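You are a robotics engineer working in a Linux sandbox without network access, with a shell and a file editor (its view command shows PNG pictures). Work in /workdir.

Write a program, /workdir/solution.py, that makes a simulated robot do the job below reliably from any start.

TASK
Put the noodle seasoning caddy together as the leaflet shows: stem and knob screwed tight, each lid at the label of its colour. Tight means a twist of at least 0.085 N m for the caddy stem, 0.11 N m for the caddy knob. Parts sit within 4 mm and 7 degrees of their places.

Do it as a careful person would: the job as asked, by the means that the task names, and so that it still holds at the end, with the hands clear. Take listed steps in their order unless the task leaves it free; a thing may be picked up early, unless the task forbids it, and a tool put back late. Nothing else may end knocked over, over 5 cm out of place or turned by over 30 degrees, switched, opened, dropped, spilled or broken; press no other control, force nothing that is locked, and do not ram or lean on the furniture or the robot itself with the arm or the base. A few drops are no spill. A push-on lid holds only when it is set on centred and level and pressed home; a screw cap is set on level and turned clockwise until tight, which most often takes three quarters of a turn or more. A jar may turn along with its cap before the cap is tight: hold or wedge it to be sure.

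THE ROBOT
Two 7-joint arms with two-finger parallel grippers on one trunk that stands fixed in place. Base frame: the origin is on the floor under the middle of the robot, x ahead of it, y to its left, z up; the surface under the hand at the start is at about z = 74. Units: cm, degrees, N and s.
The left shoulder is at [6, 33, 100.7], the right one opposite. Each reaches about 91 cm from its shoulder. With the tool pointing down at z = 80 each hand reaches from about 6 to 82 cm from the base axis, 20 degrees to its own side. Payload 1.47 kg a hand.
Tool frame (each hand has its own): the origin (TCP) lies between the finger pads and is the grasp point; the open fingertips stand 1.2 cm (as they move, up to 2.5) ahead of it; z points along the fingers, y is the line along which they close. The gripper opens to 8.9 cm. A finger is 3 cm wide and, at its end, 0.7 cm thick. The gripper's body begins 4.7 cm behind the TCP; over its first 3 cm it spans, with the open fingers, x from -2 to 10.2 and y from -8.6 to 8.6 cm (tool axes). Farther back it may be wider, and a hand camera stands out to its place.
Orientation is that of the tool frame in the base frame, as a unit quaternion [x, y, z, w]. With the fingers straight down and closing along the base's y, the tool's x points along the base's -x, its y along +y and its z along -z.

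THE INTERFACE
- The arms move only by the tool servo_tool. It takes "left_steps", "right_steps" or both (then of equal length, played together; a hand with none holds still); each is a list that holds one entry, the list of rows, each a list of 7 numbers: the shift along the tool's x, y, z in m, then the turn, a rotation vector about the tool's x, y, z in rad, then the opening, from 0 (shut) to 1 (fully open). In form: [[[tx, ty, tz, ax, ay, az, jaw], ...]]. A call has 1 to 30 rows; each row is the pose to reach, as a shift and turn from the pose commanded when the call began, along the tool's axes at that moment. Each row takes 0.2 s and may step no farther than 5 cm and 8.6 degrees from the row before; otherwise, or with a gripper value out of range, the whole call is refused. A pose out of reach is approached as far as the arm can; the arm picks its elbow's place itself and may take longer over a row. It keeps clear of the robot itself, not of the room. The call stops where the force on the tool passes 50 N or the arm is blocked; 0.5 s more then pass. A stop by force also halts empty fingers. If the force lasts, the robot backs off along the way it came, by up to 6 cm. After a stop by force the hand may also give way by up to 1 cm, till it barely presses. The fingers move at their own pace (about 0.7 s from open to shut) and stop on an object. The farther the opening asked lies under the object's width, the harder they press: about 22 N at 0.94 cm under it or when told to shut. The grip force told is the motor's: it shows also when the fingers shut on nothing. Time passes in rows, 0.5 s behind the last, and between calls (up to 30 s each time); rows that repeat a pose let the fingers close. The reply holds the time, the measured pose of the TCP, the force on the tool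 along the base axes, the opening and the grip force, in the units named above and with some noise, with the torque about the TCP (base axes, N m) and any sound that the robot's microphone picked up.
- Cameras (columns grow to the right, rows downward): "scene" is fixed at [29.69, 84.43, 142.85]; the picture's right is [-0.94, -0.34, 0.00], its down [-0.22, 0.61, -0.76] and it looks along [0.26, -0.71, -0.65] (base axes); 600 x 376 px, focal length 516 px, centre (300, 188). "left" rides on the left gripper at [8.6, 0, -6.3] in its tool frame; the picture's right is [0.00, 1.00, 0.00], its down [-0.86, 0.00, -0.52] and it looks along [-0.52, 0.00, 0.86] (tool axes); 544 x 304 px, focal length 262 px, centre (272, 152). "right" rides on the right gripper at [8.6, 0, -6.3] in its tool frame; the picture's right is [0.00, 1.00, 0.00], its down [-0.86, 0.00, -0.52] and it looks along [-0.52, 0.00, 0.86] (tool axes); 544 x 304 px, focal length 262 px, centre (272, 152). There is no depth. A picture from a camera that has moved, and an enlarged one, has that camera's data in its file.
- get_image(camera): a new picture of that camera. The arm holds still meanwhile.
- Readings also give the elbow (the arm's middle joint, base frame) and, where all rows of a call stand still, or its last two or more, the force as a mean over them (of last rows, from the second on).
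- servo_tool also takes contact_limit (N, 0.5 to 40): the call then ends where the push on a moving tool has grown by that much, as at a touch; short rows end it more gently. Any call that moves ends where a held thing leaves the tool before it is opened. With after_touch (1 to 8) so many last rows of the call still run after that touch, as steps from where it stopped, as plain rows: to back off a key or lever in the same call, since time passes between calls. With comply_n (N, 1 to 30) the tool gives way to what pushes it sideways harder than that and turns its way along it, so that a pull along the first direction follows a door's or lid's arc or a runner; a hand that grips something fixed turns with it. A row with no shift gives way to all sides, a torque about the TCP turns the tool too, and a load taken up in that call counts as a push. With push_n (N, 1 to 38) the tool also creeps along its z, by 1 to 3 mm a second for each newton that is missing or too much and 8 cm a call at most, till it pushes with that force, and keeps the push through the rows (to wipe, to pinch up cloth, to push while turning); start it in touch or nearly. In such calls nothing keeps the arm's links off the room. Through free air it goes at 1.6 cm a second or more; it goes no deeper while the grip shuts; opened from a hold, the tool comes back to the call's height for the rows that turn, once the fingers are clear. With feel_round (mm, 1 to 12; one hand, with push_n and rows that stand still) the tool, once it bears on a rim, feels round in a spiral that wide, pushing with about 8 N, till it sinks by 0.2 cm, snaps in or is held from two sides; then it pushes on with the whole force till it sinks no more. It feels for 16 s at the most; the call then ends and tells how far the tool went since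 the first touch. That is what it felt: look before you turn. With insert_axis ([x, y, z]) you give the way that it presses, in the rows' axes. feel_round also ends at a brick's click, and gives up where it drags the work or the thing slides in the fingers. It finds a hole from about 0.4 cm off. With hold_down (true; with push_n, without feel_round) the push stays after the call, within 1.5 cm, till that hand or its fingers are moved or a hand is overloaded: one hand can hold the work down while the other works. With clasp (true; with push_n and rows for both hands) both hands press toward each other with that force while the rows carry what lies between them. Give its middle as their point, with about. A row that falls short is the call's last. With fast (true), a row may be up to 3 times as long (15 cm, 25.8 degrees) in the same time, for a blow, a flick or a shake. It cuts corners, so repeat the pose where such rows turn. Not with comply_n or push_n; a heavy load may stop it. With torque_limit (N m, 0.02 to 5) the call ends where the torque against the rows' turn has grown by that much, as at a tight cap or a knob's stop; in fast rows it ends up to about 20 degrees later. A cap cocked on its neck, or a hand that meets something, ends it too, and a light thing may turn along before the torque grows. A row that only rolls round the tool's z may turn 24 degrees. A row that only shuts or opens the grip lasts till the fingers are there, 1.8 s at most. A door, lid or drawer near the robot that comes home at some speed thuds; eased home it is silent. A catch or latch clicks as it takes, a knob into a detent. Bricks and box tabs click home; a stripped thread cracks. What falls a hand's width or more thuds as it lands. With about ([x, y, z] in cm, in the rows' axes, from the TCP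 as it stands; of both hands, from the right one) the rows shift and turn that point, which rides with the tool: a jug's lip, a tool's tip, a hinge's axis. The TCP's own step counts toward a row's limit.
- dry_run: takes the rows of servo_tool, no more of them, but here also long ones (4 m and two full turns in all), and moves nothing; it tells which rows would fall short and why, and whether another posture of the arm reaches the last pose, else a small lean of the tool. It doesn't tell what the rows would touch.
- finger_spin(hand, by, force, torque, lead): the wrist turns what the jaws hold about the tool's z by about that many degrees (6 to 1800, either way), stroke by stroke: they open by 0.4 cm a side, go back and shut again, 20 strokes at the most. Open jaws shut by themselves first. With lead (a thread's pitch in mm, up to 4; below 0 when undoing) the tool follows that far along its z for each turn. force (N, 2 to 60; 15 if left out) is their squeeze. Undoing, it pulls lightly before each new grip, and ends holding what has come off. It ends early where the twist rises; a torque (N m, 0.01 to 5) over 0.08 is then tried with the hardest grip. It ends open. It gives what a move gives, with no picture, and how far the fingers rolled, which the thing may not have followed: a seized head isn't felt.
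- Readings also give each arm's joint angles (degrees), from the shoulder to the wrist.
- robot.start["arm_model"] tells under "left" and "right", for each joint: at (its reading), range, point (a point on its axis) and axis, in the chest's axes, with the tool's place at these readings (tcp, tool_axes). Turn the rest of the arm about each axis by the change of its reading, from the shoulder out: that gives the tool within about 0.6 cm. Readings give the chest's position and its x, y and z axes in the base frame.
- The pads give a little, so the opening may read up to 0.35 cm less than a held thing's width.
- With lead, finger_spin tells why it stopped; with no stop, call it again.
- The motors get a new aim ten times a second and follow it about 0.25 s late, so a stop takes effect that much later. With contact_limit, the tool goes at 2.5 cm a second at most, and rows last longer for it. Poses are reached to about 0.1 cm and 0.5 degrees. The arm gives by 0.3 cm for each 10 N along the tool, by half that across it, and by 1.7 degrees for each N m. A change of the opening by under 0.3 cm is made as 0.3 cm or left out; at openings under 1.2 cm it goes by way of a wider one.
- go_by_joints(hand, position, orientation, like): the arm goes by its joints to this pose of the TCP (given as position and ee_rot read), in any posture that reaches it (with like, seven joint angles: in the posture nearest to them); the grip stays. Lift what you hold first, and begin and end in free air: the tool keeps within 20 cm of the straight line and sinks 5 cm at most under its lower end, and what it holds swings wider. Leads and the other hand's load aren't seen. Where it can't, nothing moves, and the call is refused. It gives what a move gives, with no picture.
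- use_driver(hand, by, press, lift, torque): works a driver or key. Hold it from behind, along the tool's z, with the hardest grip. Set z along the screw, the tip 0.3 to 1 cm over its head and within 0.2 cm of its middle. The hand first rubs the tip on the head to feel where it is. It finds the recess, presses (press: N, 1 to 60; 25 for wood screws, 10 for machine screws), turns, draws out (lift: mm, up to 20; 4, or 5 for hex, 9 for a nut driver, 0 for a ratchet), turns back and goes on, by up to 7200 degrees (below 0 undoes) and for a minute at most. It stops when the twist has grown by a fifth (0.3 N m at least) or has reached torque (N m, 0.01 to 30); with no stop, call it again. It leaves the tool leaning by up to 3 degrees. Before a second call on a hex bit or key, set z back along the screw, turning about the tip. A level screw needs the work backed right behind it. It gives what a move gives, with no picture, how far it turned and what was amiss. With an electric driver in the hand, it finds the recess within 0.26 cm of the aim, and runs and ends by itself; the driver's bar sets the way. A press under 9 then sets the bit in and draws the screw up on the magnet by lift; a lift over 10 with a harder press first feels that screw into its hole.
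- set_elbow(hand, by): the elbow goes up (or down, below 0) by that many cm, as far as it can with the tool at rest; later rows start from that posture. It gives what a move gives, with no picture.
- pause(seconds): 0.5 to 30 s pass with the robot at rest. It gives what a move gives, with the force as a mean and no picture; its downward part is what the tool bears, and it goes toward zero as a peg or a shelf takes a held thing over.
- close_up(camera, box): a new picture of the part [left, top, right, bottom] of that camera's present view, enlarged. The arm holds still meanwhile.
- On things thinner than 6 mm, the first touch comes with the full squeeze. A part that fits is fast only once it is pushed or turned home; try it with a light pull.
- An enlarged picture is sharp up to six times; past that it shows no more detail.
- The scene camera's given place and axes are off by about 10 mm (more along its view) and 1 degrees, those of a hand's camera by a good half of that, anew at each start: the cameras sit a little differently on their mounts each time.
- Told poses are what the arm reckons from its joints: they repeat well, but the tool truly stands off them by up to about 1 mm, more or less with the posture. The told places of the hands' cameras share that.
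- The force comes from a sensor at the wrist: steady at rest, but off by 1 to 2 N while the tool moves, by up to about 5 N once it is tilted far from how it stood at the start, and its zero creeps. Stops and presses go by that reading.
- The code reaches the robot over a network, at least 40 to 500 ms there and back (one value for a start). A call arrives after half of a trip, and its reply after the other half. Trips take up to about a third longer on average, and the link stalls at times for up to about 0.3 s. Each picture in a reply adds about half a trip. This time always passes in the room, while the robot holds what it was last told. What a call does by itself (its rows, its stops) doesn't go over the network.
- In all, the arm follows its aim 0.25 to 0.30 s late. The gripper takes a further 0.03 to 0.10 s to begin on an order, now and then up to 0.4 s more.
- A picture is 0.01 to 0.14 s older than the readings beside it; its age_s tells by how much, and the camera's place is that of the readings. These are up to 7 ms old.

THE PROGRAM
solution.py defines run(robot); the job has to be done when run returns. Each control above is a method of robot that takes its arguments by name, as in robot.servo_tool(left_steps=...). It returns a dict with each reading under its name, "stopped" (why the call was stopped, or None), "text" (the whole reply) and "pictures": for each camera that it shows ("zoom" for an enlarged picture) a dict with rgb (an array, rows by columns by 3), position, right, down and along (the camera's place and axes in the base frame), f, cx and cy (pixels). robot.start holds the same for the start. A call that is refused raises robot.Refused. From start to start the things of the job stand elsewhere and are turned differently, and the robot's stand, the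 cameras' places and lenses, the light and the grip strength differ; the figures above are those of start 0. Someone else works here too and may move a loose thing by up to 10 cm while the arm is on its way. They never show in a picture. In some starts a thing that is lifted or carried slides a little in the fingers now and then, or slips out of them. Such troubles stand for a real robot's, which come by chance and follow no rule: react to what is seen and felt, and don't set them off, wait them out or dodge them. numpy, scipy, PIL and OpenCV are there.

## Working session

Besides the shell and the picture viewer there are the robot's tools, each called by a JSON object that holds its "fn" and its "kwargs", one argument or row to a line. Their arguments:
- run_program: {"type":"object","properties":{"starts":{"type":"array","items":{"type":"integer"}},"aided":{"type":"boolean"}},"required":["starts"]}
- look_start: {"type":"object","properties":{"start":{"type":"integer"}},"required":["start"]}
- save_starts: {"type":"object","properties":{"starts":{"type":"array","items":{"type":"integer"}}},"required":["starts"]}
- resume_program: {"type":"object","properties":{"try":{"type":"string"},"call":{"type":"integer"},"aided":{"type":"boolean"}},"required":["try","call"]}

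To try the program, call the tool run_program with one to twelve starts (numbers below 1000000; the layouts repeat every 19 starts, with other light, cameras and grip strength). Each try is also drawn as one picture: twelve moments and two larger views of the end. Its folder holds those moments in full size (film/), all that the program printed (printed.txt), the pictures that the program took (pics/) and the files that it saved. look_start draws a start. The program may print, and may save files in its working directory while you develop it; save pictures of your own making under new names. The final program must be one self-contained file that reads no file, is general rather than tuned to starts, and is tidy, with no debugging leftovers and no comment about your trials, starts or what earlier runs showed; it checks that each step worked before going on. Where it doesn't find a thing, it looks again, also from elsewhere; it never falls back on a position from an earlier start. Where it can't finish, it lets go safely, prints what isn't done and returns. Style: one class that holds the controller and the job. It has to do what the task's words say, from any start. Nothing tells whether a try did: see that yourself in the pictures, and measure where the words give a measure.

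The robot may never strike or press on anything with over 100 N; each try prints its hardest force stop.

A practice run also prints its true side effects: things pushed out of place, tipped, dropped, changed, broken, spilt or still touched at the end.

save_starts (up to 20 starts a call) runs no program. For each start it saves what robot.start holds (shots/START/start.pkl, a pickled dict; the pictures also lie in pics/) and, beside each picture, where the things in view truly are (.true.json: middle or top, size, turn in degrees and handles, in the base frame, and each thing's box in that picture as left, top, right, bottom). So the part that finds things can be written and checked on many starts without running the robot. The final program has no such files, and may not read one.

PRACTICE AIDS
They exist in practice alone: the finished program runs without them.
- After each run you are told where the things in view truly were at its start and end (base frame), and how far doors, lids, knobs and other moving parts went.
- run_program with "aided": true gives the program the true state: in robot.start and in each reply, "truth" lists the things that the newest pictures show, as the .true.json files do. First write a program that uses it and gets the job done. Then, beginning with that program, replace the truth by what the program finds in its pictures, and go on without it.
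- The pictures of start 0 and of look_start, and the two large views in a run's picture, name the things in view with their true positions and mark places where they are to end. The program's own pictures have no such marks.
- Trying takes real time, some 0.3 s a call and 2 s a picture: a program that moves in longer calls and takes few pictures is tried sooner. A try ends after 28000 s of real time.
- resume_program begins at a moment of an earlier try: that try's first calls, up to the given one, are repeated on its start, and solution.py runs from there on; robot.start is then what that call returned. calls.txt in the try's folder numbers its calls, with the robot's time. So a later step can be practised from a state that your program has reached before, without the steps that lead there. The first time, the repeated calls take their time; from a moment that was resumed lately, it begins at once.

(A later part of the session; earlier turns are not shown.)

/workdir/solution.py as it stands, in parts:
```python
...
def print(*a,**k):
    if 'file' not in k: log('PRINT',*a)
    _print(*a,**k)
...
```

```bash
cd /workdir && wc -l src/*.py && cat mk.sh && cat src/9_job.py
```

```text
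   89 src/1_geom.py
   78 src/2_shapes.py
  217 src/3_vision.py
  332 src/4_find.py
  118 src/5_hand.py
  195 src/6_plan.py
  197 src/7_robot.py
  204 src/8_look.py
  370 src/9_job.py
 1800 total
#!/bin/sh
cd /workdir; cat src/[1-9]_*.py "$@" > solution.py; cd /tmp; python -c "import runpy;runpy.run_path('/workdir/solution.py')['run']"
    # ---- planning

    def plan(self, thing, goals, goal_worth=1.0, seat=None):
        """The best hand and grip for taking a thing to one of the goal poses, or None."""
        best, stance = None, stance_of(thing)
        for hand in HANDS:
            sky = self.room(hand, thing, *under(seat))
            for way in grips_for(thing.kind, stance):
                enough, worth = best.worth if best else 0, way.worth
                if worth <= enough or seat and not way.seats:
                    continue
                tools = above_table(thing.pose @ sides(thing.kind, stance) @ way.pose, way.fingers, 0.8)
                taking = self.rate(hand, tools, way.fingers, sky)
                if worth * taking.max() <= enough:
                    continue
                taking *= 0.3 + 0.7 * sight(sky, shifted(tools, HOVER * UP), thing)
                ends = shifted(goals, way.short * bool(seat) * UP) @ way.pose
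                ends = ends if seat else above_table(ends, way.fingers, 0.8)
                putting = goal_worth * self.rate(hand, ends, way.fingers, sky)
                worth *= taking.max() * putting.max()
                if worth > enough:
                    best = SimpleNamespace(worth=worth, hand=hand, way=way, thing=thing, seat=seat,
                                           side=SPINS[taking.argmax()], goal=goals[putting.argmax()])
        return best

    def free_places(self, thing, stance):
        """Poses on the table for a thing, each with its worth by the room round it and the way to it."""
        cells = np.argwhere(self.beyond_parts[::10, ::10] == 0) * 10
        poses = np.array([resting_pose(thing.kind, stance, *CORNER + CELL * cell, yaw)
                          for cell in cells for yaw in (range(0, 360, 30) if stance == "lying" else [0])])
        footprint = carry_all(poses, corners_of(thing.kind)[::4])[..., :2]
        bare = (self.room("left")[0] < TABLE + 0.2).astype(np.uint8)
        room = FINE * cv2.distanceTransform(bare, cv2.DIST_L2, 3)
        room = room[tuple(((footprint - FINE_CORNER) / FINE).astype(int).T)]
        beyond = self.beyond_parts[tuple(((footprint - CORNER) / CELL).astype(int).clip(0, np.array(CELLS) - 1).T)]
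        distances = np.linalg.norm(poses[:, :3, 3] - thing.pose[:3, 3], axis=1)
        worth = ramp(room.min(axis=0), 0.7, 4) * (beyond.max(axis=0) < 2) * (1 - 0.006 * distances)
        return poses[worth > 0], worth[worth > 0]

    def plan_moving(self, thing, stance):
        """A plan for setting a thing down in that stance, at a place from which it can well be taken on."""
        poses, worth = self.free_places(thing, stance)
        if len(poses) and stance in STANCES[thing.kind]:
            way, sky = grips_for(thing.kind, stance)[0], self.room("left", thing)
            worth *= 0.05 + np.max([merits("left", poses @ side @ way.pose, way.fingers, sky)
                                    for side in sides(thing.kind, stance)[::6]], axis=0)
        spins = sides(thing.kind, stance)[::3]
        best = np.argsort(-worth)[:240 // len(spins)]
        goals = (poses[best, None] @ spins).reshape(-1, 4, 4)
        return self.plan(thing, goals, np.repeat(worth[best], len(spins))) if len(best) else None

    def plan_advance(self, thing, seat):
        """A plan for seating a part, or for turning it toward upright if it has fallen."""
        if stance_of(thing) == STANCES[thing.kind][0]:
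            return self.plan(thing, seat.pose @ SPINS, seat=seat)
        return self.plan_moving(thing, QUARTER_TURN[stance_of(thing)])

    def plan_shifting(self, things):
        return best_of(self.plan_moving(thing, stance_of(thing)) for thing in things)

    def plan_sliding(self, part):
        """A plan for sliding the spoon block a little away from a part beside it, if it is still in its place."""
        for block in (thing for thing in self.loose if thing.kind == "block" and not self.block_slid):
            along, across, _ = carry(np.linalg.inv(block.pose), middle_of(part))
            goal = block.pose @ frame((0, -BLOCK_SHIFT * np.sign(across), 0))
            footprint = carry(goal, lattice(range(-9, 10), range(-3, 4), [0.5]))
            if abs(along) < 15 and abs(across) < 13 and clearance(self.room("right", block), footprint) > 0.25:
                return self.plan(block, goal[None])
        return None

    def next_plan(self, seats):
        """What to move next so that one of these seats gets its part."""
        kinds = {seat.kind for seat in seats}
        for thing in self.loose:
            if not thing.checked and thing.kind in STANCES:
                self.inspect(thing)
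        parts = [thing for thing in self.loose if thing.kind in kinds]
        if not parts:
            raise RuntimeError(f"no {name_of(seats[0].kind)} is to be seen")
        clearing = self.plan_shifting([thing for thing in self.loose if is_propped(thing) and not thing.moved])
        if clearing:
            return clearing
        direct = best_of(self.plan_advance(part, seat) for part in parts for seat in seats if part.kind == seat.kind)
        if direct and direct.worth > 0.3 or direct and direct.thing.moved and direct.worth > 0.1:
            return direct
        shifting = self.plan_shifting([part for part in parts if not part.moved] or parts)
        if direct and not (shifting and shifting.worth > 2 * direct.worth and "spoon" in kinds):
            return direct
        neighbours = [thing for thing in self.loose if thing.kind in STANCES and thing.kind not in kinds
                      and min(gap(middle_of(thing), middle_of(part)) for part in parts) < 11]
        plan = shifting or self.plan_shifting(neighbours)
        if not plan or plan.worth < 0.08:
            plan = best_of(map(self.plan_sliding, parts)) or plan
        if not plan:
            raise RuntimeError(f"no grip reaches the {name_of(seats[0].kind)}")
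        return plan

    # ---- handling

    def take(self, plan):
        """Picks a part up. Gives up, to plan anew, if a last close look shows that there is no room for the grip."""
        hand, way, thing = plan.hand, plan.way, plan.thing
        thing.pose = thing.pose @ plan.side
        self.travel(hand, within_reach(hand, shifted(thing.pose @ way.pose, HOVER * UP)), way.opening)
        view = self.look(hand)
        for other in self.things():
            if gap(middle_of(other), middle_of(thing)) < 22 and not is_there([view], other, self.things(), True):
                other.checked = False
                raise RuntimeError(f"the {name_of(other.kind)} has been moved")
        sky, size = self.room(hand, thing), np.ptp(corners_of(thing.kind), axis=0).max()
        thing.checked = False
        self.tried[hand].append(thing.pose @ way.pose)
        seen = self.refit(thing, self.look(hand, middle_of(thing), 1.5 + size / 2), 0.4)
        if not seen and sight(sky, self.tool(hand)[None], thing)[0] > 0.5:
            raise RuntimeError(f"the {name_of(thing.kind)} isn't where it was")
        goal = above_table(thing.pose @ way.pose, way.fingers)
        if not hand_clearance(hand, goal[None], way.fingers, sky, slack=1.0)[0]:
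            thing.checked = True
            return False
        self.settle(hand, shifted(goal, 0.6 * HOVER * UP), (0, 0, 2))
        if self.feel_down(hand, self.tool(hand)[2, 3] - goal[2, 3], 0.45) and self.tool(hand)[2, 3] > goal[2, 3] + 0.25:
            raise RuntimeError(f"the fingers met something on their way to the {name_of(thing.kind)}")
        held = abs(self.set_jaw(hand, 0) - way.width) < (0.45 if plan.seat else 0.9)
        pose = np.linalg.inv(self.tool(hand)) @ thing.pose
        if thing.kind == "spoon":  # the pads turn it into line with them
            pose = frame(turn=-wrap(4 * bearing(pose[:3, 2])) / 4 * UP) @ pose
        if held and way.width < 1:
            self.rise(hand, HOVER, 1.0)
            view = self.look(hand, middle_of(thing), 6)
            held = fit([view], thing.kind, thing.pose, sliding(thing, 0.3)).support < 0.6
        if not held:
            self.set_jaw(hand, way.opening)
            raise RuntimeError(f"the fingers missed the {name_of(thing.kind)}")
        self.loose = [other for other in self.loose if other is not thing]
        self.load = SimpleNamespace(hand=hand, kind=thing.kind, way=way, origin=thing.pose, pose=pose)
        return True

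    def let_go(self):
        """Opens the fingers, and gives the pose in which the part is left."""
        pose, load, self.load = self.load_pose(), self.load, None
        self.set_jaw(load.hand, load.way.width + 1.0)
        return pose

    def tool_for(self, pose, lift=0.0):
        """The tool's pose that has the held part at this pose, or that much above it."""
        return shifted(pose, lift * UP) @ np.linalg.inv(self.load.pose)

    def set_down(self, goal):
        """Sets the held part on the table."""
        hand, kind = self.load.hand, self.load.kind
        self.travel(hand, within_reach(hand, self.tool_for(goal, 4)))
        if self.load.way.width > 1:
            self.see_load()
        self.move(hand, self.tool_for(goal, 3), 1.0)
        self.feel_down(hand, 3.8, 0.3, 3.0)
        thing = thing_at(kind, shifted(goal, (self.let_go() - goal)[:3, 3] * (1, 1, 0)), moved=True)
        if stance_of(thing) not in STANCES[kind]:  # it tips over
            thing.pose = resting_pose(kind, "standing", *carry(thing.pose, -2.3 * UP)[:2])
        self.loose.append(thing)
        self.rise(hand, HOVER, 1.5)

    def slide_to(self, goal):
        """Slides the held spoon block along the table."""
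        hand, self.block_slid = self.load.hand, True
        self.move(hand, shifted(self.tool(hand), BLOCK_SHIFT * unit(goal[:3, 3] - self.load.origin[:3, 3])), 0.5)
        self.loose.append(thing_at("block", self.let_go()))
        self.rise(hand, HOVER, 1.5)

    def best_spin(self, seat, spin):
        """Which way round the held part goes in most easily. The way chosen before is kept if it will do."""
        load = self.load
        tools = self.tool_for(seat.pose @ SPINS, load.way.short)
        worth = self.rate(load.hand, tools, load.way.fingers, self.room(load.hand, *under(seat)))
        if seat.kind in TWISTS:
            worth *= ramp(abs(posture(load.hand, tools).roll - 110), 150, 0)
        if not worth.any():
            raise RuntimeError(f"the {name_of(seat.kind)} can't be put in its place with this grip")
        return worth.argmax() if spin is None or worth[spin] < 0.5 * worth.max() else spin

    def aim(self, seat, lift):
        """Holds the part that high over its seat, by sight."""
        hand, spin = self.load.hand, None
        for _ in range(4):
            spin = self.best_spin(seat, spin)
            self.travel(hand, within_reach(hand, self.tool_for(seat.pose @ SPINS[spin], lift + 2.5)))
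            if not self.see_load():
                raise RuntimeError(f"the {name_of(seat.kind)} doesn't show in the fingers")
            if seat.kind != "spoon":
                self.see_tray(hand)
            if gap(self.load_pose()[:, 3], seat.pose[:, 3]) < 1.5 and angle_between(self.load_pose()[:3, 2], UP) < 3:
                break
        if seat.kind == "spoon":
            self.move(hand, self.tool_for(seat.pose @ SPINS[spin], lift + 0.3), 1.0)
            self.see_load()
        if seat.kind in ("knob", "spoon"):
            if self.refit(seat.base, self.look(hand, seat.pose[:3, 3], 4.5), 0.12 if seat.kind == "knob" else 0.3):
                seat.pose[:2, 3] = seat.base.pose[:2, 3]
            elif seat.kind == "spoon":
                raise RuntimeError(f"the {name_of(seat.base.kind)} isn't where it was")
        lower_end = carry(self.load.pose, corners_of(seat.kind)[:, 2].min() * UP)
        self.settle(hand, self.tool_for(seat.pose @ SPINS[spin], lift), lower_end)

    def fit_in(self, seat):
        """Lowers the held part into its seat, feeling for the way in if it lands on the edge."""
        hand, (entry, leeway) = self.load.hand, ENTRIES.get(seat.kind, ENTRIES["lid"])

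        def height():
            return self.load_pose()[2, 3] - seat.pose[2, 3] - self.load.way.short

        for attempt in range(3):
            self.aim(seat, entry + 0.6)
            if seat.kind == "spoon":
                self.feel_down(hand, height(), 0.25, 2.5)
            else:
                self.feel_down(hand, height() + 0.5)
                if height() > leeway or attempt:
                    self.wiggle_in(hand)
                self.press(hand, 5 if seat.kind in TWISTS else 9)
            if height() < leeway:
                return
            self.rise(hand, entry + 1 - height(), 1.0)
        raise RuntimeError(f"the {name_of(seat.kind)} won't go into its place")

    def start_thread(self, seat):
        """Gives the held part its first turn about its own axis, so that it stands when it is let go."""
        hand, width = self.load.hand, self.load.way.width
        seat.pose[:2, 3], self.load = self.load_pose()[:2, 3], None
        tool = np.linalg.inv(seat.pose) @ self.tool(hand)
        self.servo(hand, [seat.pose @ frame(turn=-angle * UP) @ tool for angle in range(8, 241, 8)], push_n=5)
        self.set_jaw(hand, width + 0.8)

    def screw_tight(self, hand, seat):
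        """Spins a part down its thread and tries it with a measured twist. One that binds too early is cocked."""
        (width, (height,)), needed = STANDING_GRIPS[seat.kind], TWISTS[seat.kind]
        yaw = yaw_and_lean(self.tool(hand))[0]
        self.settle(hand, pinch(seat.pose[:3, 3] + (height + 0.5) * UP, width, 0, yaw))
        for _ in range(6):
            if abs(self.set_jaw(hand, 0) - width) > 0.5:
                seat.filled = False
                raise RuntimeError(f"the {name_of(seat.kind)} isn't in its place")
            reply = self.call("finger_spin", hand=hand, by=1080, force=15, torque=1.2 * needed, lead=1)
            self.jaw[hand] = self.readings[hand + "_opening"]
            seat.turned += abs(reply["fingers rolled"])
            if reply["stopped"] and seat.turned > 720 and self.twist(hand, 1.5 * needed) > 1.25 * needed:
                return
        raise RuntimeError(f"the {name_of(seat.kind)} doesn't come tight")

    def twist(self, hand, torque):
        """Turns the part clockwise up to that torque, bearing down so that the tray stays. Gives the torque reached."""
        here, opening = self.tool(hand), self.jaw[hand]
        if posture(hand, here).roll < -100:
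            self.move(hand, here @ frame(turn=-90 * UP))
        self.set_jaw(hand, 0)
        self.rise(hand, -0.25)
        rest, reached = self.readings[hand + "_moment"][2], 0.0
        for _ in range(45):
            self.servo(hand, [self.tool(hand) @ frame(turn=0.8 * UP)] * 2)
            reached = max(reached, self.readings[hand + "_moment"][2] - rest)
            if reached > torque:
                break
        self.set_jaw(hand, opening)
        return reached

    def push_home(self, hand, seat):
        """Presses on a part's top with the shut fingers, and feels by its height whether it is home."""
        self.rise(hand, 4.5, 1.5)
        self.set_jaw(hand, 0)
        points = carry(self.tool(hand), finger_points(0))
        tip = points[points[:, 2] < points[:, 2].min() + 0.15].mean(axis=0) * (1, 1, 0) + points[:, 2].min() * UP
        home = shifted(self.tool(hand), seat.pose[:3, 3] + corners_of(seat.kind)[:, 2].max() * UP - tip)
        self.settle(hand, shifted(home, 1.6 * UP))
        self.feel_down(hand, 2.4)
        if self.tool(hand)[2, 3] > home[2, 3] + 0.2:
            self.wiggle_in(hand)
        if not -0.5 < self.tool(hand)[2, 3] - home[2, 3] < 0.25:
            raise RuntimeError(f"the {name_of(seat.kind)} isn't home")

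    def make_fast(self, hand, seat):
        (self.screw_tight if seat.kind in TWISTS else self.push_home)(hand, seat)
        seat.done = True
        self.rise(hand, HOVER, 1.5)

    def return_to(self, seat, hand="left"):
        """Goes back to a part that is in its seat, to make it fast."""
        width, (height, *_) = STANDING_GRIPS[seat.kind] if seat.kind in TWISTS else (2.5, [SPOON_HEAD])
        tools = seat.pose @ SPINS @ pinch((height + 0.5) * UP, width, 0)
        goal = tools[self.rate(hand, tools, finger_points(width + 2), self.room(hand, seat, *under(seat))).argmax()]
        self.travel(hand, within_reach(hand, shifted(goal, 4.5 * UP)), width + 2)
        if seat.kind in TWISTS and self.feel_down(hand, 4.5, 0.45):
            raise RuntimeError(f"the fingers met something on their way to the {name_of(seat.kind)}")
        self.make_fast(hand, seat)

    def carry_out(self, plan):
        hand, seat = plan.hand, plan.seat
        if not self.take(plan):
            return
        if seat:
            self.fit_in(seat)
            seat.filled = True
            if seat.kind in TWISTS:
                self.start_thread(seat)
            else:
                self.let_go()
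            if seat.kind in ("stem", "knob", "spoon"):
                self.make_fast(hand, seat)
            else:
                seat.done = True
                self.rise(hand, HOVER, 1.5)
        elif plan.thing.kind == "block":
            self.slide_to(plan.goal)
        else:
            self.set_down(plan.goal)

    # ---- the whole job

    def free_hands(self):
        """Puts back what is held, and opens any fingers that may still be on something."""
        if self.load and not self.attempt(self.set_down, self.load.origin) and self.load:
            self.feel_down(self.load.hand, self.tool(self.load.hand)[2, 3] - TABLE, 0.45, 3.0)
            self.let_go()
        for hand in HANDS:
            if self.jaw[hand] == 0:
                self.set_jaw(hand, self.readings[hand + "_opening"] + 1.0)

    def open_seats(self):
        """The unfinished seats of the leaflet's first step that has any; of like ones, the farthest."""
        for kinds in (["stem"], ["knob"], ["pot"], PAINTS, ["spoon"]):
            seats = [seat for seat in self.seats if seat.kind in kinds and not seat.done]
            seats.sort(key=lambda seat: (not seat.filled, -gap(seat.pose[:, 3], SHOULDER["left"])))
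            if seats:
                return seats[:1] if len(kinds) == 1 else seats
        return []

    def work(self):
        """Looks where everything is, goes on with the job from there, and looks it over at the end."""
        self.free_hands()
        self.survey()
        for _ in range(50):
            seats = self.open_seats()
            if not seats:
                return
            if seats[0].filled:
                self.return_to(seats[0])
            else:
                self.carry_out(self.next_plan(seats))
            if not self.open_seats():
                self.survey()

    def attempt(self, step, *arguments):
        """Runs a step, and tells whether it went through."""
        try:
            step(*arguments)
        except (RuntimeError, self.robot.Refused) as trouble:
            print("Setback:", trouble)
            self.setbacks += 1
            return False
        return True

    def build(self):
        while self.setbacks < 20 and not self.attempt(self.work):
            pass
        self.attempt(self.free_hands)
        for hand in HANDS:
            self.attempt(self.park, hand)
        missing = [seat.kind for seat in self.seats if not seat.done] if self.seats else PARTS
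        print("Not done: " + ", ".join(map(name_of, missing)) if missing else "The caddy is put together.")


def run(robot):
    CaddyBuilder(robot).build()
```

```bash
cd /workdir && cat src/7_robot.py src/8_look.py
```

```text
# ---------------------------------------------------------------- the job

class CaddyBuilder:
    """The controller and the job. A step that goes wrong raises RuntimeError and is begun anew."""

    def __init__(self, robot):
        self.robot = robot
        self.readings = dict(robot.start)
        self.jaw = dict.fromkeys(HANDS, OPEN)
        self.mount = {hand: np.eye(4) for hand in HANDS}
        self.white = {hand: table_colour(robot.start["pictures"][hand]["rgb"]) for hand in HANDS}
        self.calibrated = False
        self.parked = set()
        self.tray = None
        self.loose = []
        self.seats = []
        self.beyond_parts = None
        self.load = None
        self.block_slid = False
        self.setbacks = 0
        self.refuted = []
        self.tried = {hand: [] for hand in HANDS}

    # ---- controls

    def call(self, control, **arguments):
        reply = getattr(self.robot, control)(**arguments)
        self.readings.update(reply)
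        load = self.load
        if load and ("left the tool" in (reply.get("stopped") or "")
                     or self.readings[load.hand + "_opening"] < load.way.width - 1.0):
            self.load = None
            raise RuntimeError(f"the {name_of(load.kind)} has left the fingers")
        return reply

    def tool(self, hand):
        pose = frame(self.readings[hand + "_position"])
        pose[:3, :3] = Rotation.from_quat(self.readings[hand + "_ee_rot"]).as_matrix()
        return pose

    def servo(self, hand, poses, **limits):
        """Plays these poses as rows, and gives the reason if the call is stopped."""
        steps = np.linalg.inv(self.tool(hand)) @ np.array(poses)
        rows = np.column_stack([steps[:, :3, 3] / 100, Rotation.from_matrix(steps[:, :3, :3]).as_rotvec(),
                                np.full(len(steps), self.jaw[hand] / OPEN)])
        self.parked.discard(hand)
        return self.call("servo_tool", **{hand + "_steps": [rows.tolist()]}, **limits)["stopped"]

    def set_jaw(self, hand, opening):
        self.jaw[hand] = float(np.clip(opening, 0, OPEN))
        self.servo(hand, [self.tool(hand)] * 2)
        return self.readings[hand + "_opening"]

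    def stations(self, hand, goal):
        """The tool's pose and the goal as rows of x, y, z, yaw and lean, the yaw unwound for the wrist."""
        roll = MIRROR[hand] * self.readings[hand + "_joint angles"][6]
        rows = []
        for pose in (self.tool(hand), goal):
            yaw, lean = yaw_and_lean(pose)
            arm = posture(hand, pose)
            stays = not rows or abs(wrap(yaw - rows[0][3])) < 12
            unwound = bearing(arm.outward) + (roll if stays else arm.roll)
            rows.append([*pose[:3, 3], unwound + wrap(yaw - unwound), *lean])
        return np.array(rows)

    def follow(self, hand, start, end, stride=4.0, **limits):
        """Goes straight from one station to another, starting and ending gently."""
        step = end - start
        length = max(np.linalg.norm(step[:3]) / stride, (abs(step[3]) + np.linalg.norm(step[4:])) / 8)
        calls = int(length / 23) + 1
        share = np.linspace(0, 1, int(1.25 * length / calls) + 2)[1:]
        share -= 0.2 * np.sin(2 * np.pi * share) / (2 * np.pi)
        for index in range(calls):
            stopped = self.servo(hand, station_poses(hand, start + np.outer((index + share) / calls, step)), **limits)
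            if stopped:
                return stopped
        return None

    def move(self, hand, goal, stride=4.0):
        stopped = self.follow(hand, *self.stations(hand, goal), stride)
        if stopped:
            raise RuntimeError(f"the {hand} hand was {stopped}")

    def rise(self, hand, height, stride=4.0):
        self.move(hand, shifted(self.tool(hand), height * UP), stride)

    def settle(self, hand, goal, point=(0, 0, 0)):
        """Moves to a pose nearby, till a point that rides with the tool is exactly in its place."""
        for _ in range(3):
            self.move(hand, goal, 2.0)
            if np.linalg.norm(carry(self.tool(hand), point) - carry(goal, point)) < 0.05:
                return

    def feel_down(self, hand, depth, stride=0.2, force=4.0):
        """Lowers the tool that far at most. Tells whether it touched something."""
        goal = shifted(self.tool(hand), -depth * UP)
        return bool(self.follow(hand, *self.stations(hand, goal), stride, contact_limit=force))

    def press(self, hand, force):
        """Pushes straight down with that force, whichever way the tool leans."""
        if angle_between(self.tool(hand)[:3, 2], -UP) < 10:
            self.servo(hand, [self.tool(hand)] * 5, push_n=force)
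        else:
            self.feel_down(hand, 0.8, 0.06, force - 2)

    def wiggle_in(self, hand):
        """Feels round under a light push till what bears on an edge sinks in."""
        tool = self.tool(hand)
        self.servo(hand, [tool] * 5, push_n=8, feel_round=3, insert_axis=(-tool[2, :3]).tolist())

    def jump(self, hand, goal):
        """Goes by the joints, high over the table, and ends with the elbow up."""
        if self.tool(hand)[2, 3] < HIGH - 1:
            self.rise(hand, HIGH - self.tool(hand)[2, 3])
        arm = posture(hand, goal)
        like = [-MIRROR[hand] * bearing(arm.outward), 10, 0, 100, 0, 70, MIRROR[hand] * arm.roll]
        self.parked.discard(hand)
        stopped = self.call("go_by_joints", hand=hand, position=goal[:3, 3].tolist(), like=np.array(like).tolist(),
                            orientation=Rotation.from_matrix(goal[:3, :3]).as_quat().tolist())["stopped"]
        if stopped:
            raise RuntimeError(f"the {hand} hand was {stopped}")

    def park(self, hand):
        if hand not in self.parked:
            self.jump(hand, PARKS[hand])
            self.set_jaw(hand, 2.0)
            self.parked.add(hand)

    def raise_elbow(self, hand):
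        """An elbow that has drifted sideways could meet a wall, and cramps the wrist."""
        elbow = self.readings[hand + "_elbow"] - SHOULDER[hand]
        if abs(np.cross(posture(hand, self.tool(hand)).outward, elbow)[2]) > (3 if hand == "right" else 5):
            self.call("set_elbow", hand=hand, by=15)

    def route(self, hand, goal, fingers):
        """Stations that lead up as far as is needed to clear everything, across, and down to the goal.

        Where the straight way is barred at any height, they swing out over the middle of the table.
        The right hand gets more of them, so that its elbow is set before it has drifted far.
        """
        sky, (start, end) = self.room(hand, slack=2.0), self.stations(hand, goal)
        among_things = np.where(sky < 190, sky, TABLE)
        vias = [np.r_[(start + end)[:3] / 2, start[3:] + turned * (end - start)[3:]] for turned in (0.5, 0, 1)]
        for via in vias:
            via[:2] += 12 * unit((55, 5) - via[:2])
        for stops in ([start, end], *([start, via, end] for via in vias)):
            for level in np.arange(min(start[2], end[2]), 120, 1.5):
                raised = np.maximum(stops, np.where(np.arange(6) == 2, level, -np.inf))
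                poses = station_poses(hand, np.vstack(np.linspace(raised[:-1], raised[1:], 50)))
                room = hand_clearance(hand, poses, fingers, sky, slack=1.5)
                if self.load:
                    cargo = np.vstack(solids_of(self.load.kind, self.load.pose))
                    room = np.minimum(room, clearance(among_things, carry_all(poses, cargo) - 0.8 * UP))
                if room.min() == MARGINS[-1]:
                    legs = np.linspace(raised[:-1], raised[1:], 3 if hand == "right" else 1, endpoint=False, axis=1)
                    return [start, *legs.reshape(-1, 6), raised[-1], end]
        raise RuntimeError(f"the {hand} hand has no free way")

    def travel(self, hand, goal, opening=None):
        """Goes by a free route to the goal, and comes down to it with that opening."""
        self.park(OTHER[hand])
        self.tried[hand].append(goal)
        now = self.readings[hand + "_opening"]
        stops = self.route(hand, goal, finger_points(now, now if opening is None else opening))
        for start, end in zip(stops, stops[1:]):
            if end is stops[-1] and opening is not None and abs(opening - now) > 0.2:
                self.set_jaw(hand, opening)
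            if abs(end - start).max() > 0.05:
                gently = (start is stops[0] or end is stops[-1]) and min(start[2], end[2]) < 100
                stopped = self.follow(hand, start, end, 1.0 if gently else 4.0)
                if stopped:
                    raise RuntimeError(f"the {hand} hand was {stopped}")
                self.raise_elbow(hand)
        if angle_between(self.tool(hand)[:3, 0], goal[:3, 0]) > 3 or gap(self.tool(hand)[:, 3], goal[:, 3]) > 1:
            raise RuntimeError(f"the {hand} hand fell short")
        self.tried[hand].pop()

    def rate(self, hand, poses, fingers, sky):
        """The merits of tool poses, halved for each time that much the same has been tried before."""
        return merits(hand, poses, fingers, sky) * 0.5 ** repeats(poses, self.tried[hand])

    def look(self, hand, at=None, radius=None):
        """A picture from the hand's camera, enlarged round a point if one is given."""
        tool = self.tool(hand)
        blockers = [carry(tool, solid) for solid in finger_solids(self.readings[hand + "_opening"])]
        if at is None:
            picture = self.call("get_image", camera=hand)["pictures"][hand]
        else:
            wide = self.robot.start["pictures"][hand]
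            x, y, z = carry(np.linalg.inv(tool @ LENS @ self.mount[hand]), at)
            size = np.array(wide["rgb"].shape[1::-1])
            half = size / 2 * np.clip(2 * radius * wide["f"] / z / size[1], 1 / 6, 1)
            middle = np.clip(wide["f"] * np.array([x, y]) / z + (wide["cx"], wide["cy"]), half, size - half)
            box = np.r_[middle - half, middle + half].round().astype(int).tolist()
            picture = self.call("close_up", camera=hand, box=box)["pictures"]["zoom"]
        return make_view(picture, hand, self.white[hand], self.mount[hand], blockers)

    # ---- knowing where things are

    def things(self):
        """Everything on the table, the parts that are in their places included."""
        placed = [seat for seat in self.seats if seat.filled]
        return [self.tray] * bool(self.tray) + self.loose + placed

    def room(self, hand, *without, slack=0.0):
        """The skyline that a hand has to clear: the things, the parked hand, and a possible wall at the right."""
        things = self.things()
        places = [thing.pose for thing in things] + ([self.load.origin] if self.load else [])
        wall = min([-33] + [place[1, 3] for place in places]) - 12 - slack
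        arm = np.array([(x, y, 200.0) for x, y in PARKED_ARMS[OTHER[hand]]])
        fences = [lattice((0, 114), (-64, wall), [200]), arm - slack * np.array([1, MIRROR[hand], 0])]
        return skyline(fences + [piece for thing in things if not any(thing is other for other in without)
                                 for piece in columns(thing)])

    def place_tray(self, pose):
        self.tray.pose = pose
        for seat in self.seats:
            seat.pose = pose @ seat.place

    def sweep(self, shift):
        """Pictures of the whole table from above."""
        views = []
        for hand in ("right", "left"):
            self.park(OTHER[hand])
            for x, y in SURVEY[hand] + np.array(shift):
                yaw = bearing(np.array([x, y, 0]) - SHOULDER[hand])
                self.jump(hand, within_reach(hand, tool_pose((x, y, 110), yaw, 28 * heading(yaw)[:2]), 1.5))
                if self.jaw[hand] < OPEN:
                    self.set_jaw(hand, OPEN)
                views.append(self.look(hand))
        return views

    def find_tray(self, views):
        """Finds the tray, with the parts that it holds, where it was or else anywhere."""
        def fit_at(pose):
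            hiders = [solid for seat in self.seats if seat.filled for solid in solids_of(seat.kind, pose @ seat.place)]
            return fit(views, "tray", pose, on_table(0.4, 2), hiders)

        fits = [fit_at(self.tray.pose)] if self.seats else []
        if not fits or fits[0].support < 0.6:
            guesses = candidates(views, *caddy_probes(self.seats) if self.seats else PROBES["tray"])
            fits += [fit_at(resting_pose("tray", "standing", *place)) for score, place in guesses
                     if score > 0.85 * guesses[0][0] > 0]
        best = best_fit(fits) if fits else None
        if not best or best.support < (0.4 if self.calibrated else 0.15):
            return False
        self.tray = self.tray or thing_at("tray", best.pose)
        self.place_tray(best.pose)
        return True

    def review_seats(self, views):
        """Sees which pots have their lids and which lids their spoons: one may have dropped in or come out."""
        for seat in reversed(self.seats):
            covered = any(other.filled and other.base is seat for other in self.seats)
            if seat.kind in PUSHED and seat.base.filled and not covered:
                seat.filled = is_there(views, seat, [other for other in self.seats if other.filled], seat.filled)
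                seat.done &= seat.filled

    def recognise(self, views):
        """Renews the list of things from these views, and gives the kinds that they don't show."""
        for view in views:
            view.pose = view.told @ self.mount[view.hand]
        if not self.find_tray(views):
            return ["tray"]
        self.review_seats(views)
        wanted = Counter(["leaflet", "block", *PARTS]) - Counter(seat.kind for seat in self.seats if seat.filled)
        sure, self.loose = [thing for thing in self.loose if thing.checked], []
        found = find_all(views, wanted.elements(), self.things(), self.refuted, self.calibrated, self.setbacks > 0)
        for thing in found:
            same = [old for old in sure if old.kind == thing.kind and gap(heart_of(old), heart_of(thing)) < 0.7]
            self.loose.append(same[0] if same else thing)
        return list((wanted - Counter(thing.kind for thing in self.loose)).elements())

    def survey(self):
        """Finds all things anew, looking from other places too if some are missing or have been mistaken."""
        views = []
        for index, shift in enumerate(((0, 0), (-7, -9), (-5, 9))):
            views += self.sweep(shift)
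            if not self.calibrated and not {"tray", "leaflet"} & set(self.recognise(views)):
                for hand in HANDS:
                    self.calibrate(hand)
                self.calibrated = True
            if self.calibrated and index >= min(len(self.refuted), 2) and not self.recognise(views):
                break
        if not self.calibrated:
            raise RuntimeError("the tray and the leaflet aren't both to be seen")
        if not self.seats:
            self.lay_out_seats(views)

    def calibrate(self, hand):
        """Measures how the hand's camera sits, on the tray or on the lids, whichever lies better for it."""
        marks = [thing for thing in self.things() if thing.kind in (PAINTS if hand == "right" else ["tray"])]
        target = min(marks or [self.tray], key=lambda thing: gap(thing.pose[:, 3], (46, -5)))
        middle, outward = target.pose[:3, 3] + 1.5 * UP, bearing(target.pose[:3, 3] - SHOULDER[hand])
        views, sky, yields = [], self.room(hand), np.arange(0, 30, 4)
        for roll, distance, lean, way in CALIBRATION:
            leans = lean * heading(outward + way)[:2] - np.outer(yields, heading(outward)[:2])
            poses = np.array([viewpoint(middle, outward + roll, lean, distance) for lean in leans])
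            poses = within_reach(hand, poses, 1.0)
            worth = self.rate(hand, poses, finger_points(OPEN), sky) * 0.96 ** yields
            if worth.any():
                self.travel(hand, poses[worth.argmax()], OPEN)
                views.append(self.look(hand, middle, 10.5))
        marks = [thing for thing in marks + [target] * (not marks) if gap(thing.pose[:, 3], middle) < 14]
        mount = camera_mount(views, marks, self.things())
        if mount is None:
            raise RuntimeError(f"the {hand} camera's views don't agree")
        self.mount[hand] = mount

    def lay_out_seats(self, views):
        """The places of all parts, in the leaflet's order."""
        rings = list(zip(RINGS, label_colours(views, self.tray.pose)))
        places = [("stem", TRAY_TOP * UP), ("knob", (TRAY_TOP + STEM_SHOULDER) * UP)]
        places += [("pot", ring) for ring, _ in rings]
        places += [(paint, ring + (POT_HEIGHT - LID_PLUG) * UP) for ring, paint in rings]
        places += [("spoon", ring + (POT_HEIGHT - LID_PLUG + LID_HEIGHT) * UP) for ring, _ in rings]
        for kind, place in places:
            below = [seat for seat in self.seats if gap(seat.place[:, 3], place) < 1]
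            self.seats.append(SimpleNamespace(kind=kind, place=frame(place), base=below[-1] if below else None,
                                              filled=False, done=False, turned=0))
        self.place_tray(self.tray.pose)
        self.beyond_parts = outside([middle_of(thing) for thing in self.things()])
        for thing in self.loose:
            thing.checked = thing.kind != "spoon"

    def refit(self, thing, view, shift):
        """Corrects a thing's place from a close view, and tells whether the view shows it."""
        hiders, freedoms = hiders_of(thing, self.things()), sliding(thing, shift)
        if self.load:
            hiders += solids_of(self.load.kind, self.load_pose())
        if thing.kind in PAINTS:  # its size tells how far off it is better than its height does
            freedoms = np.vstack([freedoms, anyhow(0.12, 0)[2]])
        result = fit([view], thing.kind, thing.pose, freedoms, hiders)
        if result.support > 0.4:
            thing.pose = shifted(result.pose, (thing.pose[2, 3] - result.pose[2, 3]) * UP)
        return result.support > 0.4

    def inspect(self, thing):
        """Looks closely at a thing from the two sides from which it shows best."""
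        middle, options = pieces_of(thing).mean(axis=0), {}
        for hand in HANDS:
            outward = heading(bearing(middle - SHOULDER[hand]))[:2]
            poses = np.array([viewpoint(middle, yaw, lean * heading(yaw)[:2] + reach * outward, 27)
                              for yaw in range(0, 360, 30) for lean in (0, 18) for reach in (0, 15, 30)])
            worth = self.rate(hand, poses, finger_points(OPEN), self.room(hand))
            options[hand] = poses, worth * (0.02 + sight(self.room(hand, thing), poses, thing) ** 2)
        hand = max(HANDS, key=lambda hand: np.sort(options[hand][1])[-12:].mean() * (0.8 if hand in self.parked else 1))
        (poses, worth), views = options[hand], []
        lenses = (poses @ LENS)[:, :3, 3]
        for _ in range(2):
            best = worth.argmax()
            if not worth[best]:
                raise RuntimeError(f"the {name_of(thing.kind)} is out of reach")
            self.travel(hand, poses[best], OPEN)
            views.append(self.look(hand, middle, 8.5 if thing.kind == "stem" else 6.5))
            worth *= 0.05 + ramp(np.linalg.norm(lenses - lenses[best], axis=1), 3, 16)
        result = identify(views, thing, hiders_of(thing, self.things()))
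        found, others = thing_at(thing.kind, result.pose), [other for other in self.things() if other is not thing]
        twin = any(other.kind == thing.kind and gap(heart_of(other), heart_of(found)) < 1.5 for other in others)
        if twin or result.support < (0.42 if is_there(views, found, others, False) else 0.58):
            self.refuted.append(thing)
            raise RuntimeError(f"the {name_of(thing.kind)} isn't where it seemed to be")
        thing.pose = result.pose
        if thing.kind == "pot" and stance_of(thing) == "standing" and not self.feels_open(thing):
            thing.pose = thing.pose @ turned_over("pot")
        thing.checked = True

    def feels_open(self, pot):
        """Feels with the shut fingers whether a pot's upper end is its mouth."""
        tools = np.vstack([pot.pose @ SPINS @ pinch((POT_HEIGHT - 0.7) * UP, 0, lean) for lean in (0, 13, 26)])
        worth = {hand: self.rate(hand, tools, finger_points(0), self.room(hand, pot)) for hand in HANDS}
        hand = max(HANDS, key=lambda hand: worth[hand].max() * (0.8 if hand in self.parked else 1))
        if not worth[hand].any():
            return True
        self.travel(hand, shifted(tools[worth[hand].argmax()], 3 * UP), 0)
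        touched = self.feel_down(hand, 3, 0.3)
        self.rise(hand, 4, 1.5)
        return not touched

    def load_pose(self):
        return self.tool(self.load.hand) @ self.load.pose

    def see_load(self):
        """Measures how the held part sits in the fingers, and tells whether it showed there."""
        load, tool, pose = self.load, self.tool(self.load.hand), self.load_pose()
        corners = np.vstack(solids_of(load.kind, pose))
        views = [self.look(load.hand, middle_of(thing_at(load.kind, pose)), 1.2 + 0.5 * np.ptp(corners, axis=0).max())]
        if load.kind == "stem":
            views.append(self.look(load.hand, pose[:3, 3], 2.6))
        result = fit_held(views, load.kind, pose, tool)
        if result.support > 0.3:
            load.pose = np.linalg.inv(tool) @ result.pose
        return result.support > 0.3

    def see_tray(self, hand):
        """Follows the tray, which shifts as it is worked on and may have been moved."""
        view = self.look(hand)
        view.blockers += solids_of(self.load.kind, self.load_pose())
        if not self.find_tray([view]):
            raise RuntimeError("the tray isn't where it was")
```

```bash
cd /workdir && cat src/1_geom.py src/2_shapes.py src/5_hand.py; ls runs | tail -30
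```

```text
"""Puts the noodle seasoning caddy together: stem, knob, pots, lids, spoons.

Every part is found by matching its known shape to the hand cameras' pictures. Grasps are
chosen with a model of the hand, so that it keeps clear of everything else on the table.
Lengths are in cm, angles in degrees, forces in N and torques in N m.
"""
from collections import Counter
from functools import cache
from types import SimpleNamespace

import cv2
import numpy as np
from scipy.optimize import least_squares, linear_sum_assignment
from scipy.spatial.transform import Rotation

UP = np.array([0.0, 0.0, 1.0])
TABLE = 74.0


# ---------------------------------------------------------------- geometry

def unit(vector):
    return vector / np.maximum(np.linalg.norm(vector, axis=-1, keepdims=True), 1e-9)


def dot(a, b):
    return (a * b).sum(axis=-1, keepdims=True)


def heading(angle):
    return np.array([np.cos(np.radians(angle)), np.sin(np.radians(angle)), 0.0])


def bearing(vector):
    return np.degrees(np.arctan2(vector[1], vector[0]))


def wrap(angle):
    return (angle + 180) % 360 - 180


def gap(a, b):
    """Distance between two points as seen from above."""
    return np.hypot(a[0] - b[0], a[1] - b[1])


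def frame(position=(0, 0, 0), turn=(0, 0, 0)):
    """A pose as a 4 x 4 matrix, from a position and a rotation vector."""
    pose = np.eye(4)
    pose[:3, :3] = cv2.Rodrigues(np.radians(np.asarray(turn, float)))[0]
    pose[:3, 3] = position
    return pose


def carry(pose, points):
    return np.asarray(points, float) @ pose[:3, :3].T + pose[:3, 3]


def shifted(pose, shift):
    return frame(shift) @ pose


def angle_between(a, b):
    return np.degrees(np.arccos(np.clip(unit(a) @ unit(b), -1, 1)))


def tool_pose(position, yaw, lean=(0, 0)):
    """The tool pointing down with its camera toward yaw, its fingers then swung toward lean."""
    return frame(position, (lean[1], -lean[0], 0)) @ frame(turn=yaw * UP) @ np.diag([1, -1, -1, 1])


def yaw_and_lean(pose):
    lean = unit(pose[:2, 2]) * angle_between(pose[:3, 2], -UP)
    return bearing((frame(turn=(-lean[1], lean[0], 0)) @ pose)[:3, 0]), lean


def circle(radius, z, count=32):
    angles = np.linspace(0, 2 * np.pi, count, endpoint=False)
    return np.column_stack([radius * np.cos(angles), radius * np.sin(angles), np.full(count, z)])


def lathe(*profile):
    """The corners of a convex turned piece, from (radius, z) pairs."""
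    return np.vstack([circle(radius, z) for radius, z in profile])


def lattice(xs, ys, zs):
    return np.array([[x, y, z] for x in xs for y in ys for z in zs], float)

# ---------------------------------------------------------------- the parts

PAINTS = ("red", "yellow", "green", "blue")
PARTS = ("stem", "knob", *["pot"] * 4, *PAINTS, *["spoon"] * 4)
TRAY_TOP, STEM_SHOULDER, POT_HEIGHT, LID_PLUG, LID_HEIGHT = 1.6, 11.5, 6.8, 0.7, 1.6
SPOON_LENGTH, SPOON_HEAD = 7.0, 2.0
RINGS = lattice((-4.33, 4.33), (-4.33, 4.33), [TRAY_TOP])
LABELS = lattice((-4.3, 4.3), (-8.5, 8.5), [TRAY_TOP])
LEAFLET_FACE = frame(turn=(0, -62, 0))
LEAFLET_PLAN = carry(LEAFLET_FACE, [(1.2, -10.8, 0), (1.2, -19.9, 0), (10.4, -19.9, 0), (10.4, -10.8, 0)])


def shape(solids, marks=()):
    """Convex solids and flat outlines with their colours. An outline has its colour on its left."""
    return SimpleNamespace(solids=solids, marks=marks)


def lid_shape(paint):
    return shape([(paint, lathe((2.15, 0), (2.35, 0.2), (2.35, LID_PLUG))),
                  (paint, lathe((2.75, LID_PLUG), (2.75, 1.5), (2.65, LID_HEIGHT)))],
                 [("hole", circle(0.93, 1.45))])


SHAPES = {
    "tray": shape([("wood", lattice((-9.03, 9.03), (-9.84, 9.84), (0.8, 1.2)))],
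                  [("shine", bead + ring) for ring in RINGS for bead in (circle(3.14, 1.2), circle(2.84, 0.95)[::-1])]),
    "block": shape([("wood", lattice((-9, 9), (-3, 3), (0, 7.8)))]),
    "leaflet": shape([("paper", np.array([(x, y, z) for x, z in ((0, 0), (14, 26.5), (19.3, 0)) for y in (-21, 21)]))],
                     [("wood", LEAFLET_PLAN[::-1])]),
    "stem": shape([("metal", lathe((1.4, 0), (1.4, 0.35))),
                   ("metal", lathe((0.8, 0.35), (0.8, STEM_SHOULDER))),
                   ("metal", lathe((0.28, STEM_SHOULDER), (0.28, 12.4)))]),
    "knob": shape([("wood", lathe((1.2, 0), (1.2, 1.0))),
                   ("wood", lathe((1.2, 1.0), (1.8, 1.5), (1.8, 2.9), (1.3, 3.4)))]),
    "pot": shape([("glass", lathe((2.7, 0), (2.7, POT_HEIGHT)))],
                 [("glass", circle(2.45, POT_HEIGHT)[::-1])]),
    "spoon": shape([("wood", lathe((1.25, 0), (1.25, 1.7), (0.95, SPOON_HEAD))),
                    ("wood", lathe((0.6, -0.8), (0.85, -0.55), (0.85, 0))),
                    ("metal", lathe((0.16, -5.1), (0.16, -0.8))),
                    ("metal", lathe((0.2, -SPOON_LENGTH), (0.55, -6.75), (0.73, -6.2), (0.62, -5.65), (0.2, -5.1)))]),
    **{paint: lid_shape(paint) for paint in PAINTS},
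}


# How a part lies on its side: the height of its origin, and how steeply its axis rises.
# A lid that is let go so tips over to stand the right way up.
LYING = {"spoon": (1.24, 8), "stem": (1.42, -3), "knob": (1.8, 0), "pot": (2.7, 0), **dict.fromkeys(PAINTS, (3.2, 15))}
STANCES = {"spoon": ["lying"], "stem": ["standing", "lying"], "knob": ["standing", "lying", "upturned"],
           "pot": ["standing", "lying", "upturned"], **dict.fromkeys(PAINTS, ["standing", "upturned"])}


def name_of(kind):
    return f"{kind} lid" if kind in PAINTS else kind


def corners_of(kind):
    return np.vstack([solid for _, solid in SHAPES[kind].solids])


def turned_over(kind):
    """The half turn that swaps a part's two ends."""
    return frame(corners_of(kind)[:, 2].max() * UP, (180, 0, 0))


def resting_pose(kind, stance, x=0, y=0, yaw=0):
    """How a thing rests on the table. One that lies has its lower end toward yaw."""
    pose = frame((x, y, TABLE), yaw * UP)
    if stance == "lying":
        height, slope = LYING[kind]
        return pose @ frame(height * UP, (0, slope - 90, 0))
    return pose @ turned_over(kind) if stance == "upturned" else pose


def stance_of(thing):
    if thing.kind == "spoon" or abs(thing.pose[2, 2]) < 0.7:
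        return "lying"
    return "standing" if thing.pose[2, 2] > 0 else "upturned"

# ---------------------------------------------------------------- the hand and the room it needs

HANDS = ("left", "right")
SHOULDER = {"left": np.array([6, 33, 100.7]), "right": np.array([6, -33, 100.7])}
UPPER_ARM, FOREARM, ELBOW_KINK, WRIST_BEHIND, WRIST_ASIDE = 29.7, 35.2, 12.6, 24.7, 7.6
OTHER, MIRROR = {"left": "right", "right": "left"}, {"left": 1, "right": -1}
LENS = frame((8.6, 0, -6.3), (0, -31.2, 0)) @ frame(turn=90 * UP)
OPEN, HIGH = 8.9, 106.0
PARKS = {"left": tool_pose((28, 56, 110), 45), "right": tool_pose((28, -34, 110), 0)}
SURVEY = {"left": ((44, 22), (72, 22), (72, 48), (44, 48)), "right": ((44, -20), (72, -20), (72, 2), (44, 2))}
# Views for measuring a camera: its roll and distance, and how far and which way the tool leans.
CALIBRATION = ((0, 32, 22, 0), (85, 35, 20, 90), (145, 32, 0, 0), (60, 40, 0, 0), (-30, 40, 0, 0), (-85, 32, 20, -90),
               (-145, 35, 0, 0))
PARKED_ARMS = {"left": ((0, 20), (17, 20), (42, 49), (42, 84), (0, 84)),
               "right": ((0, -22), (41, -27), (41, -64), (0, -64))}


def fingertip(opening):
    """How far the fingertips stand ahead of the TCP: they swing on links as they close."""
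    return np.sqrt(5.5 ** 2 - (opening / 2 - 0.9) ** 2) - 2.95


def finger_solids(opening):
    pad, tip = opening / 2, fingertip(opening)
    knee_y, knee_z = (np.interp(opening, (0, 3.3, 6.2, OPEN), ends)
                      for ends in ((5.2, 6.7, 7.9, 8.7), (-3.7, -4.4, -5.5, -6.8)))
    link = [(pad + 1.4, tip - 4.2), (knee_y, knee_z), (pad + 0.3, tip - 6.5), (5.2, knee_z - 2.6)]
    finger = [lattice((-1.65, 1.65), (pad, pad + 0.7), (tip - 4.05, tip)),
              lattice((-1.1, 1.1), (pad + 0.7, pad + 1.45), (tip - 4.2, tip - 0.9)),
              lattice((-1.45, 1.45), (pad, pad + 1.6), (-4.7, tip - 3.8)),
              np.array([(x, y, z) for x in (-0.8, 0.8) for y, z in link])]
    return finger + [solid * (1, -1, 1) for solid in finger]


def skin(corners, spacing):
    """Points all over the faces of a solid with eight corners, which come in a lattice's order."""
    block = np.reshape(corners, (2, 2, 2, 3))
    counts = [2 + int(np.linalg.norm(np.diff(block, axis=axis), axis=-1).max() / spacing) for axis in range(3)]
    shares = [np.linspace((1, 0), (0, 1), count) for count in counts]
    outer = np.ones(counts, bool)
    outer[1:-1, 1:-1, 1:-1] = False
    return np.einsum("ai,bj,ck,ijkx->abcx", *shares, block)[outer]


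BODY = np.vstack([
    skin([(x, y, z) for x0, x1 in ((-3.8, -2.1), (3.8, 2.8)) for y in (-5.2, 5.2)
          for x, z in ((x0, -15.5), (x1, -4.7))], 1.3),
    skin(lattice((-5.8, -3.3), (-1.75, 1.75), (-12.1, -8.1)), 1.2),
    skin([(x, y, z) for y in (-1.6, 1.6) for x, z in ((7.4, -7.9), (9.7, -6.3), (9.1, -9.9), (11.3, -8.6))], 1.2),
    np.linspace((3.7, 0, -11.5), (8, 0, -8.6), 6),
    *(circle(5, z, 16) for z in range(-30, -15, 2))])


@cache
def finger_points(*openings):
    """Points on the fingers at these openings, densest at their tips."""
    solids = [solid for opening in openings for solid in finger_solids(opening)]
    tips = [lattice(np.linspace(-1.65, 1.65, 12), side * (opening / 2 + np.array([0, 0.35, 0.7])), [fingertip(opening)])
            for opening in openings for side in (-1, 1)]
    return np.vstack([skin(solid, 1.1) for solid in solids] + tips)


def spare_reach(hand, poses):
    """How much farther the arm could stretch with the tool at these poses."""
    along = poses[..., :3, 2]
    line = poses[..., :3, 3] - WRIST_BEHIND * along - SHOULDER[hand]
    aside = np.linalg.norm(np.cross(line, along), axis=-1) - WRIST_ASIDE
    return UPPER_ARM + FOREARM - np.hypot(aside, dot(line, along)[..., 0])


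def within_reach(hand, poses, spare=0.4):
    """The poses, drawn level toward the shoulder as far as that is needed to reach them."""
    poses = poses.copy()
    for _ in range(8):
        inward = unit((SHOULDER[hand] - poses[..., :3, 3] + WRIST_BEHIND * poses[..., :3, 2]) * (1, 1, 0))
        poses[..., :3, 3] += np.maximum(spare - spare_reach(hand, poses), 0)[..., None] * inward
    return poses


def station_poses(hand, stations):
    """The tool poses, kept within reach, for rows of x, y, z, yaw and lean."""
    return within_reach(hand, np.array([tool_pose(row[:3], row[3], row[4:]) for row in stations]))


def posture(hand, poses):
    """Roughly how the arm stands at these poses with its elbow up.

    roll is the camera's direction, counted from straight away from the forearm: the joint ends near
    180. bend is the angle between forearm and tool, below 0 where the wrist would have to flip over.
    elbow is as far back as the elbow may swing if the tool rises from there. joints are the middles
    of balls that hold the wrist, whose housing bulges to the arm's outer side.
    """
    across, closing, along, tcp = (poses[..., :3, column] for column in range(4))
    heel = tcp - WRIST_BEHIND * along
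    forearm = unit(heel - SHOULDER[hand])
    for _ in range(4):
        ahead = unit(forearm - dot(forearm, along) * along)
        wrist = heel - WRIST_ASIDE * ahead
        line = wrist - SHOULDER[hand]
        length = np.sqrt(dot(line, line))
        corner = np.arccos(((FOREARM ** 2 + length ** 2 - UPPER_ARM ** 2) / (2 * FOREARM * length)).clip(-1, 1))
        dip = corner + np.radians(ELBOW_KINK) - np.arcsin(line[..., 2:] / length)
        outward = unit(line * (1, 1, 0))
        forearm = outward * np.cos(dip) - UP * np.sin(dip)
    bend = np.degrees(np.arccos(dot(forearm, along).clip(-1, 1))) * np.sign(dot(ahead, outward) + 0.05)
    roll = np.degrees(np.arctan2(dot(ahead, closing), dot(ahead, across)))
    bulge = 4 * MIRROR[hand] * np.cross(ahead, along)
    return SimpleNamespace(roll=roll[..., 0], bend=bend[..., 0], outward=outward, elbow=wrist - FOREARM * outward,
                           joints=np.stack([heel, wrist, wrist + bulge, wrist + bulge / 2 - 10 * forearm], axis=-2))


def viewpoint(target, yaw, lean, distance, off_axis=22.0):
    """The tool pose from which its camera sees the target that far off, above the fingers."""
    pose = tool_pose((0, 0, 0), yaw, lean)
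    ray = np.array([-np.sin(np.radians(off_axis)), 0, np.cos(np.radians(off_axis))])
    return shifted(pose, target - carry(pose, LENS[:3, 3] + distance * ray))


025_start63
025_start64
025_start65
025_start66
026_start63
027_start63
028_start58
028_start66
028_start67
028_start68
028_start69
028_start70
028_start71
028_start72
028_start73
028_start74
028_start75
028_start76
029_start77
029_start78
029_start79
029_start80
029_start81
029_start82
029_start83
029_start84
029_start85
029_start86
029_start87
029_start88
```

```bash
cd /workdir && ./mk.sh && wc -l solution.py && awk 'length>120' solution.py; python -m pyflakes solution.py 2>&1 | head; python - <<'E'
import ast,re,collections
src=open('/workdir/solution.py').read()
t=ast.parse(src)
names=[]
for n in ast.walk(t):
    if isinstance(n,(ast.FunctionDef,ast.ClassDef)): names.append(n.name)
for n in t.body:
    if isinstance(n,ast.Assign):
        for x in ast.walk(n.targets[0]):
            if isinstance(x,ast.Name): names.append(x.id)
    if isinstance(n,(ast.Import,ast.ImportFrom)):
        for a in n.names: names.append(a.asname or a.name)
for nm in names:
    c=len(re.findall(r'\b'+re.escape(nm)+r'\b',src))
    if c<2: print('unused',nm)
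print([l for l in src.splitlines() if re.search(r'truth|open\(|pickle|start \d|trial|debug',l)])
E
cp solution.py /workdir/dev/final_0705.py; cp -r src src_bak_0705
```

```text
1800 solution.py
python3.13: No module named pyflakes
unused __init__
['    trials = np.random.default_rng(0).normal(size=(1200, len(freedoms))).clip(-2.5, 2.5)', '            columns = np.round(2 * (doubt * trials @ slopes[every].T + reach)).astype(int).clip(0, 4 * reach)', '            scores = votes[every, columns].mean(axis=1) * (1 - 0.01 * ((amounts + doubt * trials) ** 2).mean(axis=1))', '            amounts = amounts + doubt * trials[np.argsort(scores)[-5:]].mean(axis=0)', '        if thing.kind == "pot" and stance_of(thing) == "standing" and not self.feels_open(thing):', '    def feels_open(self, pot):']
```

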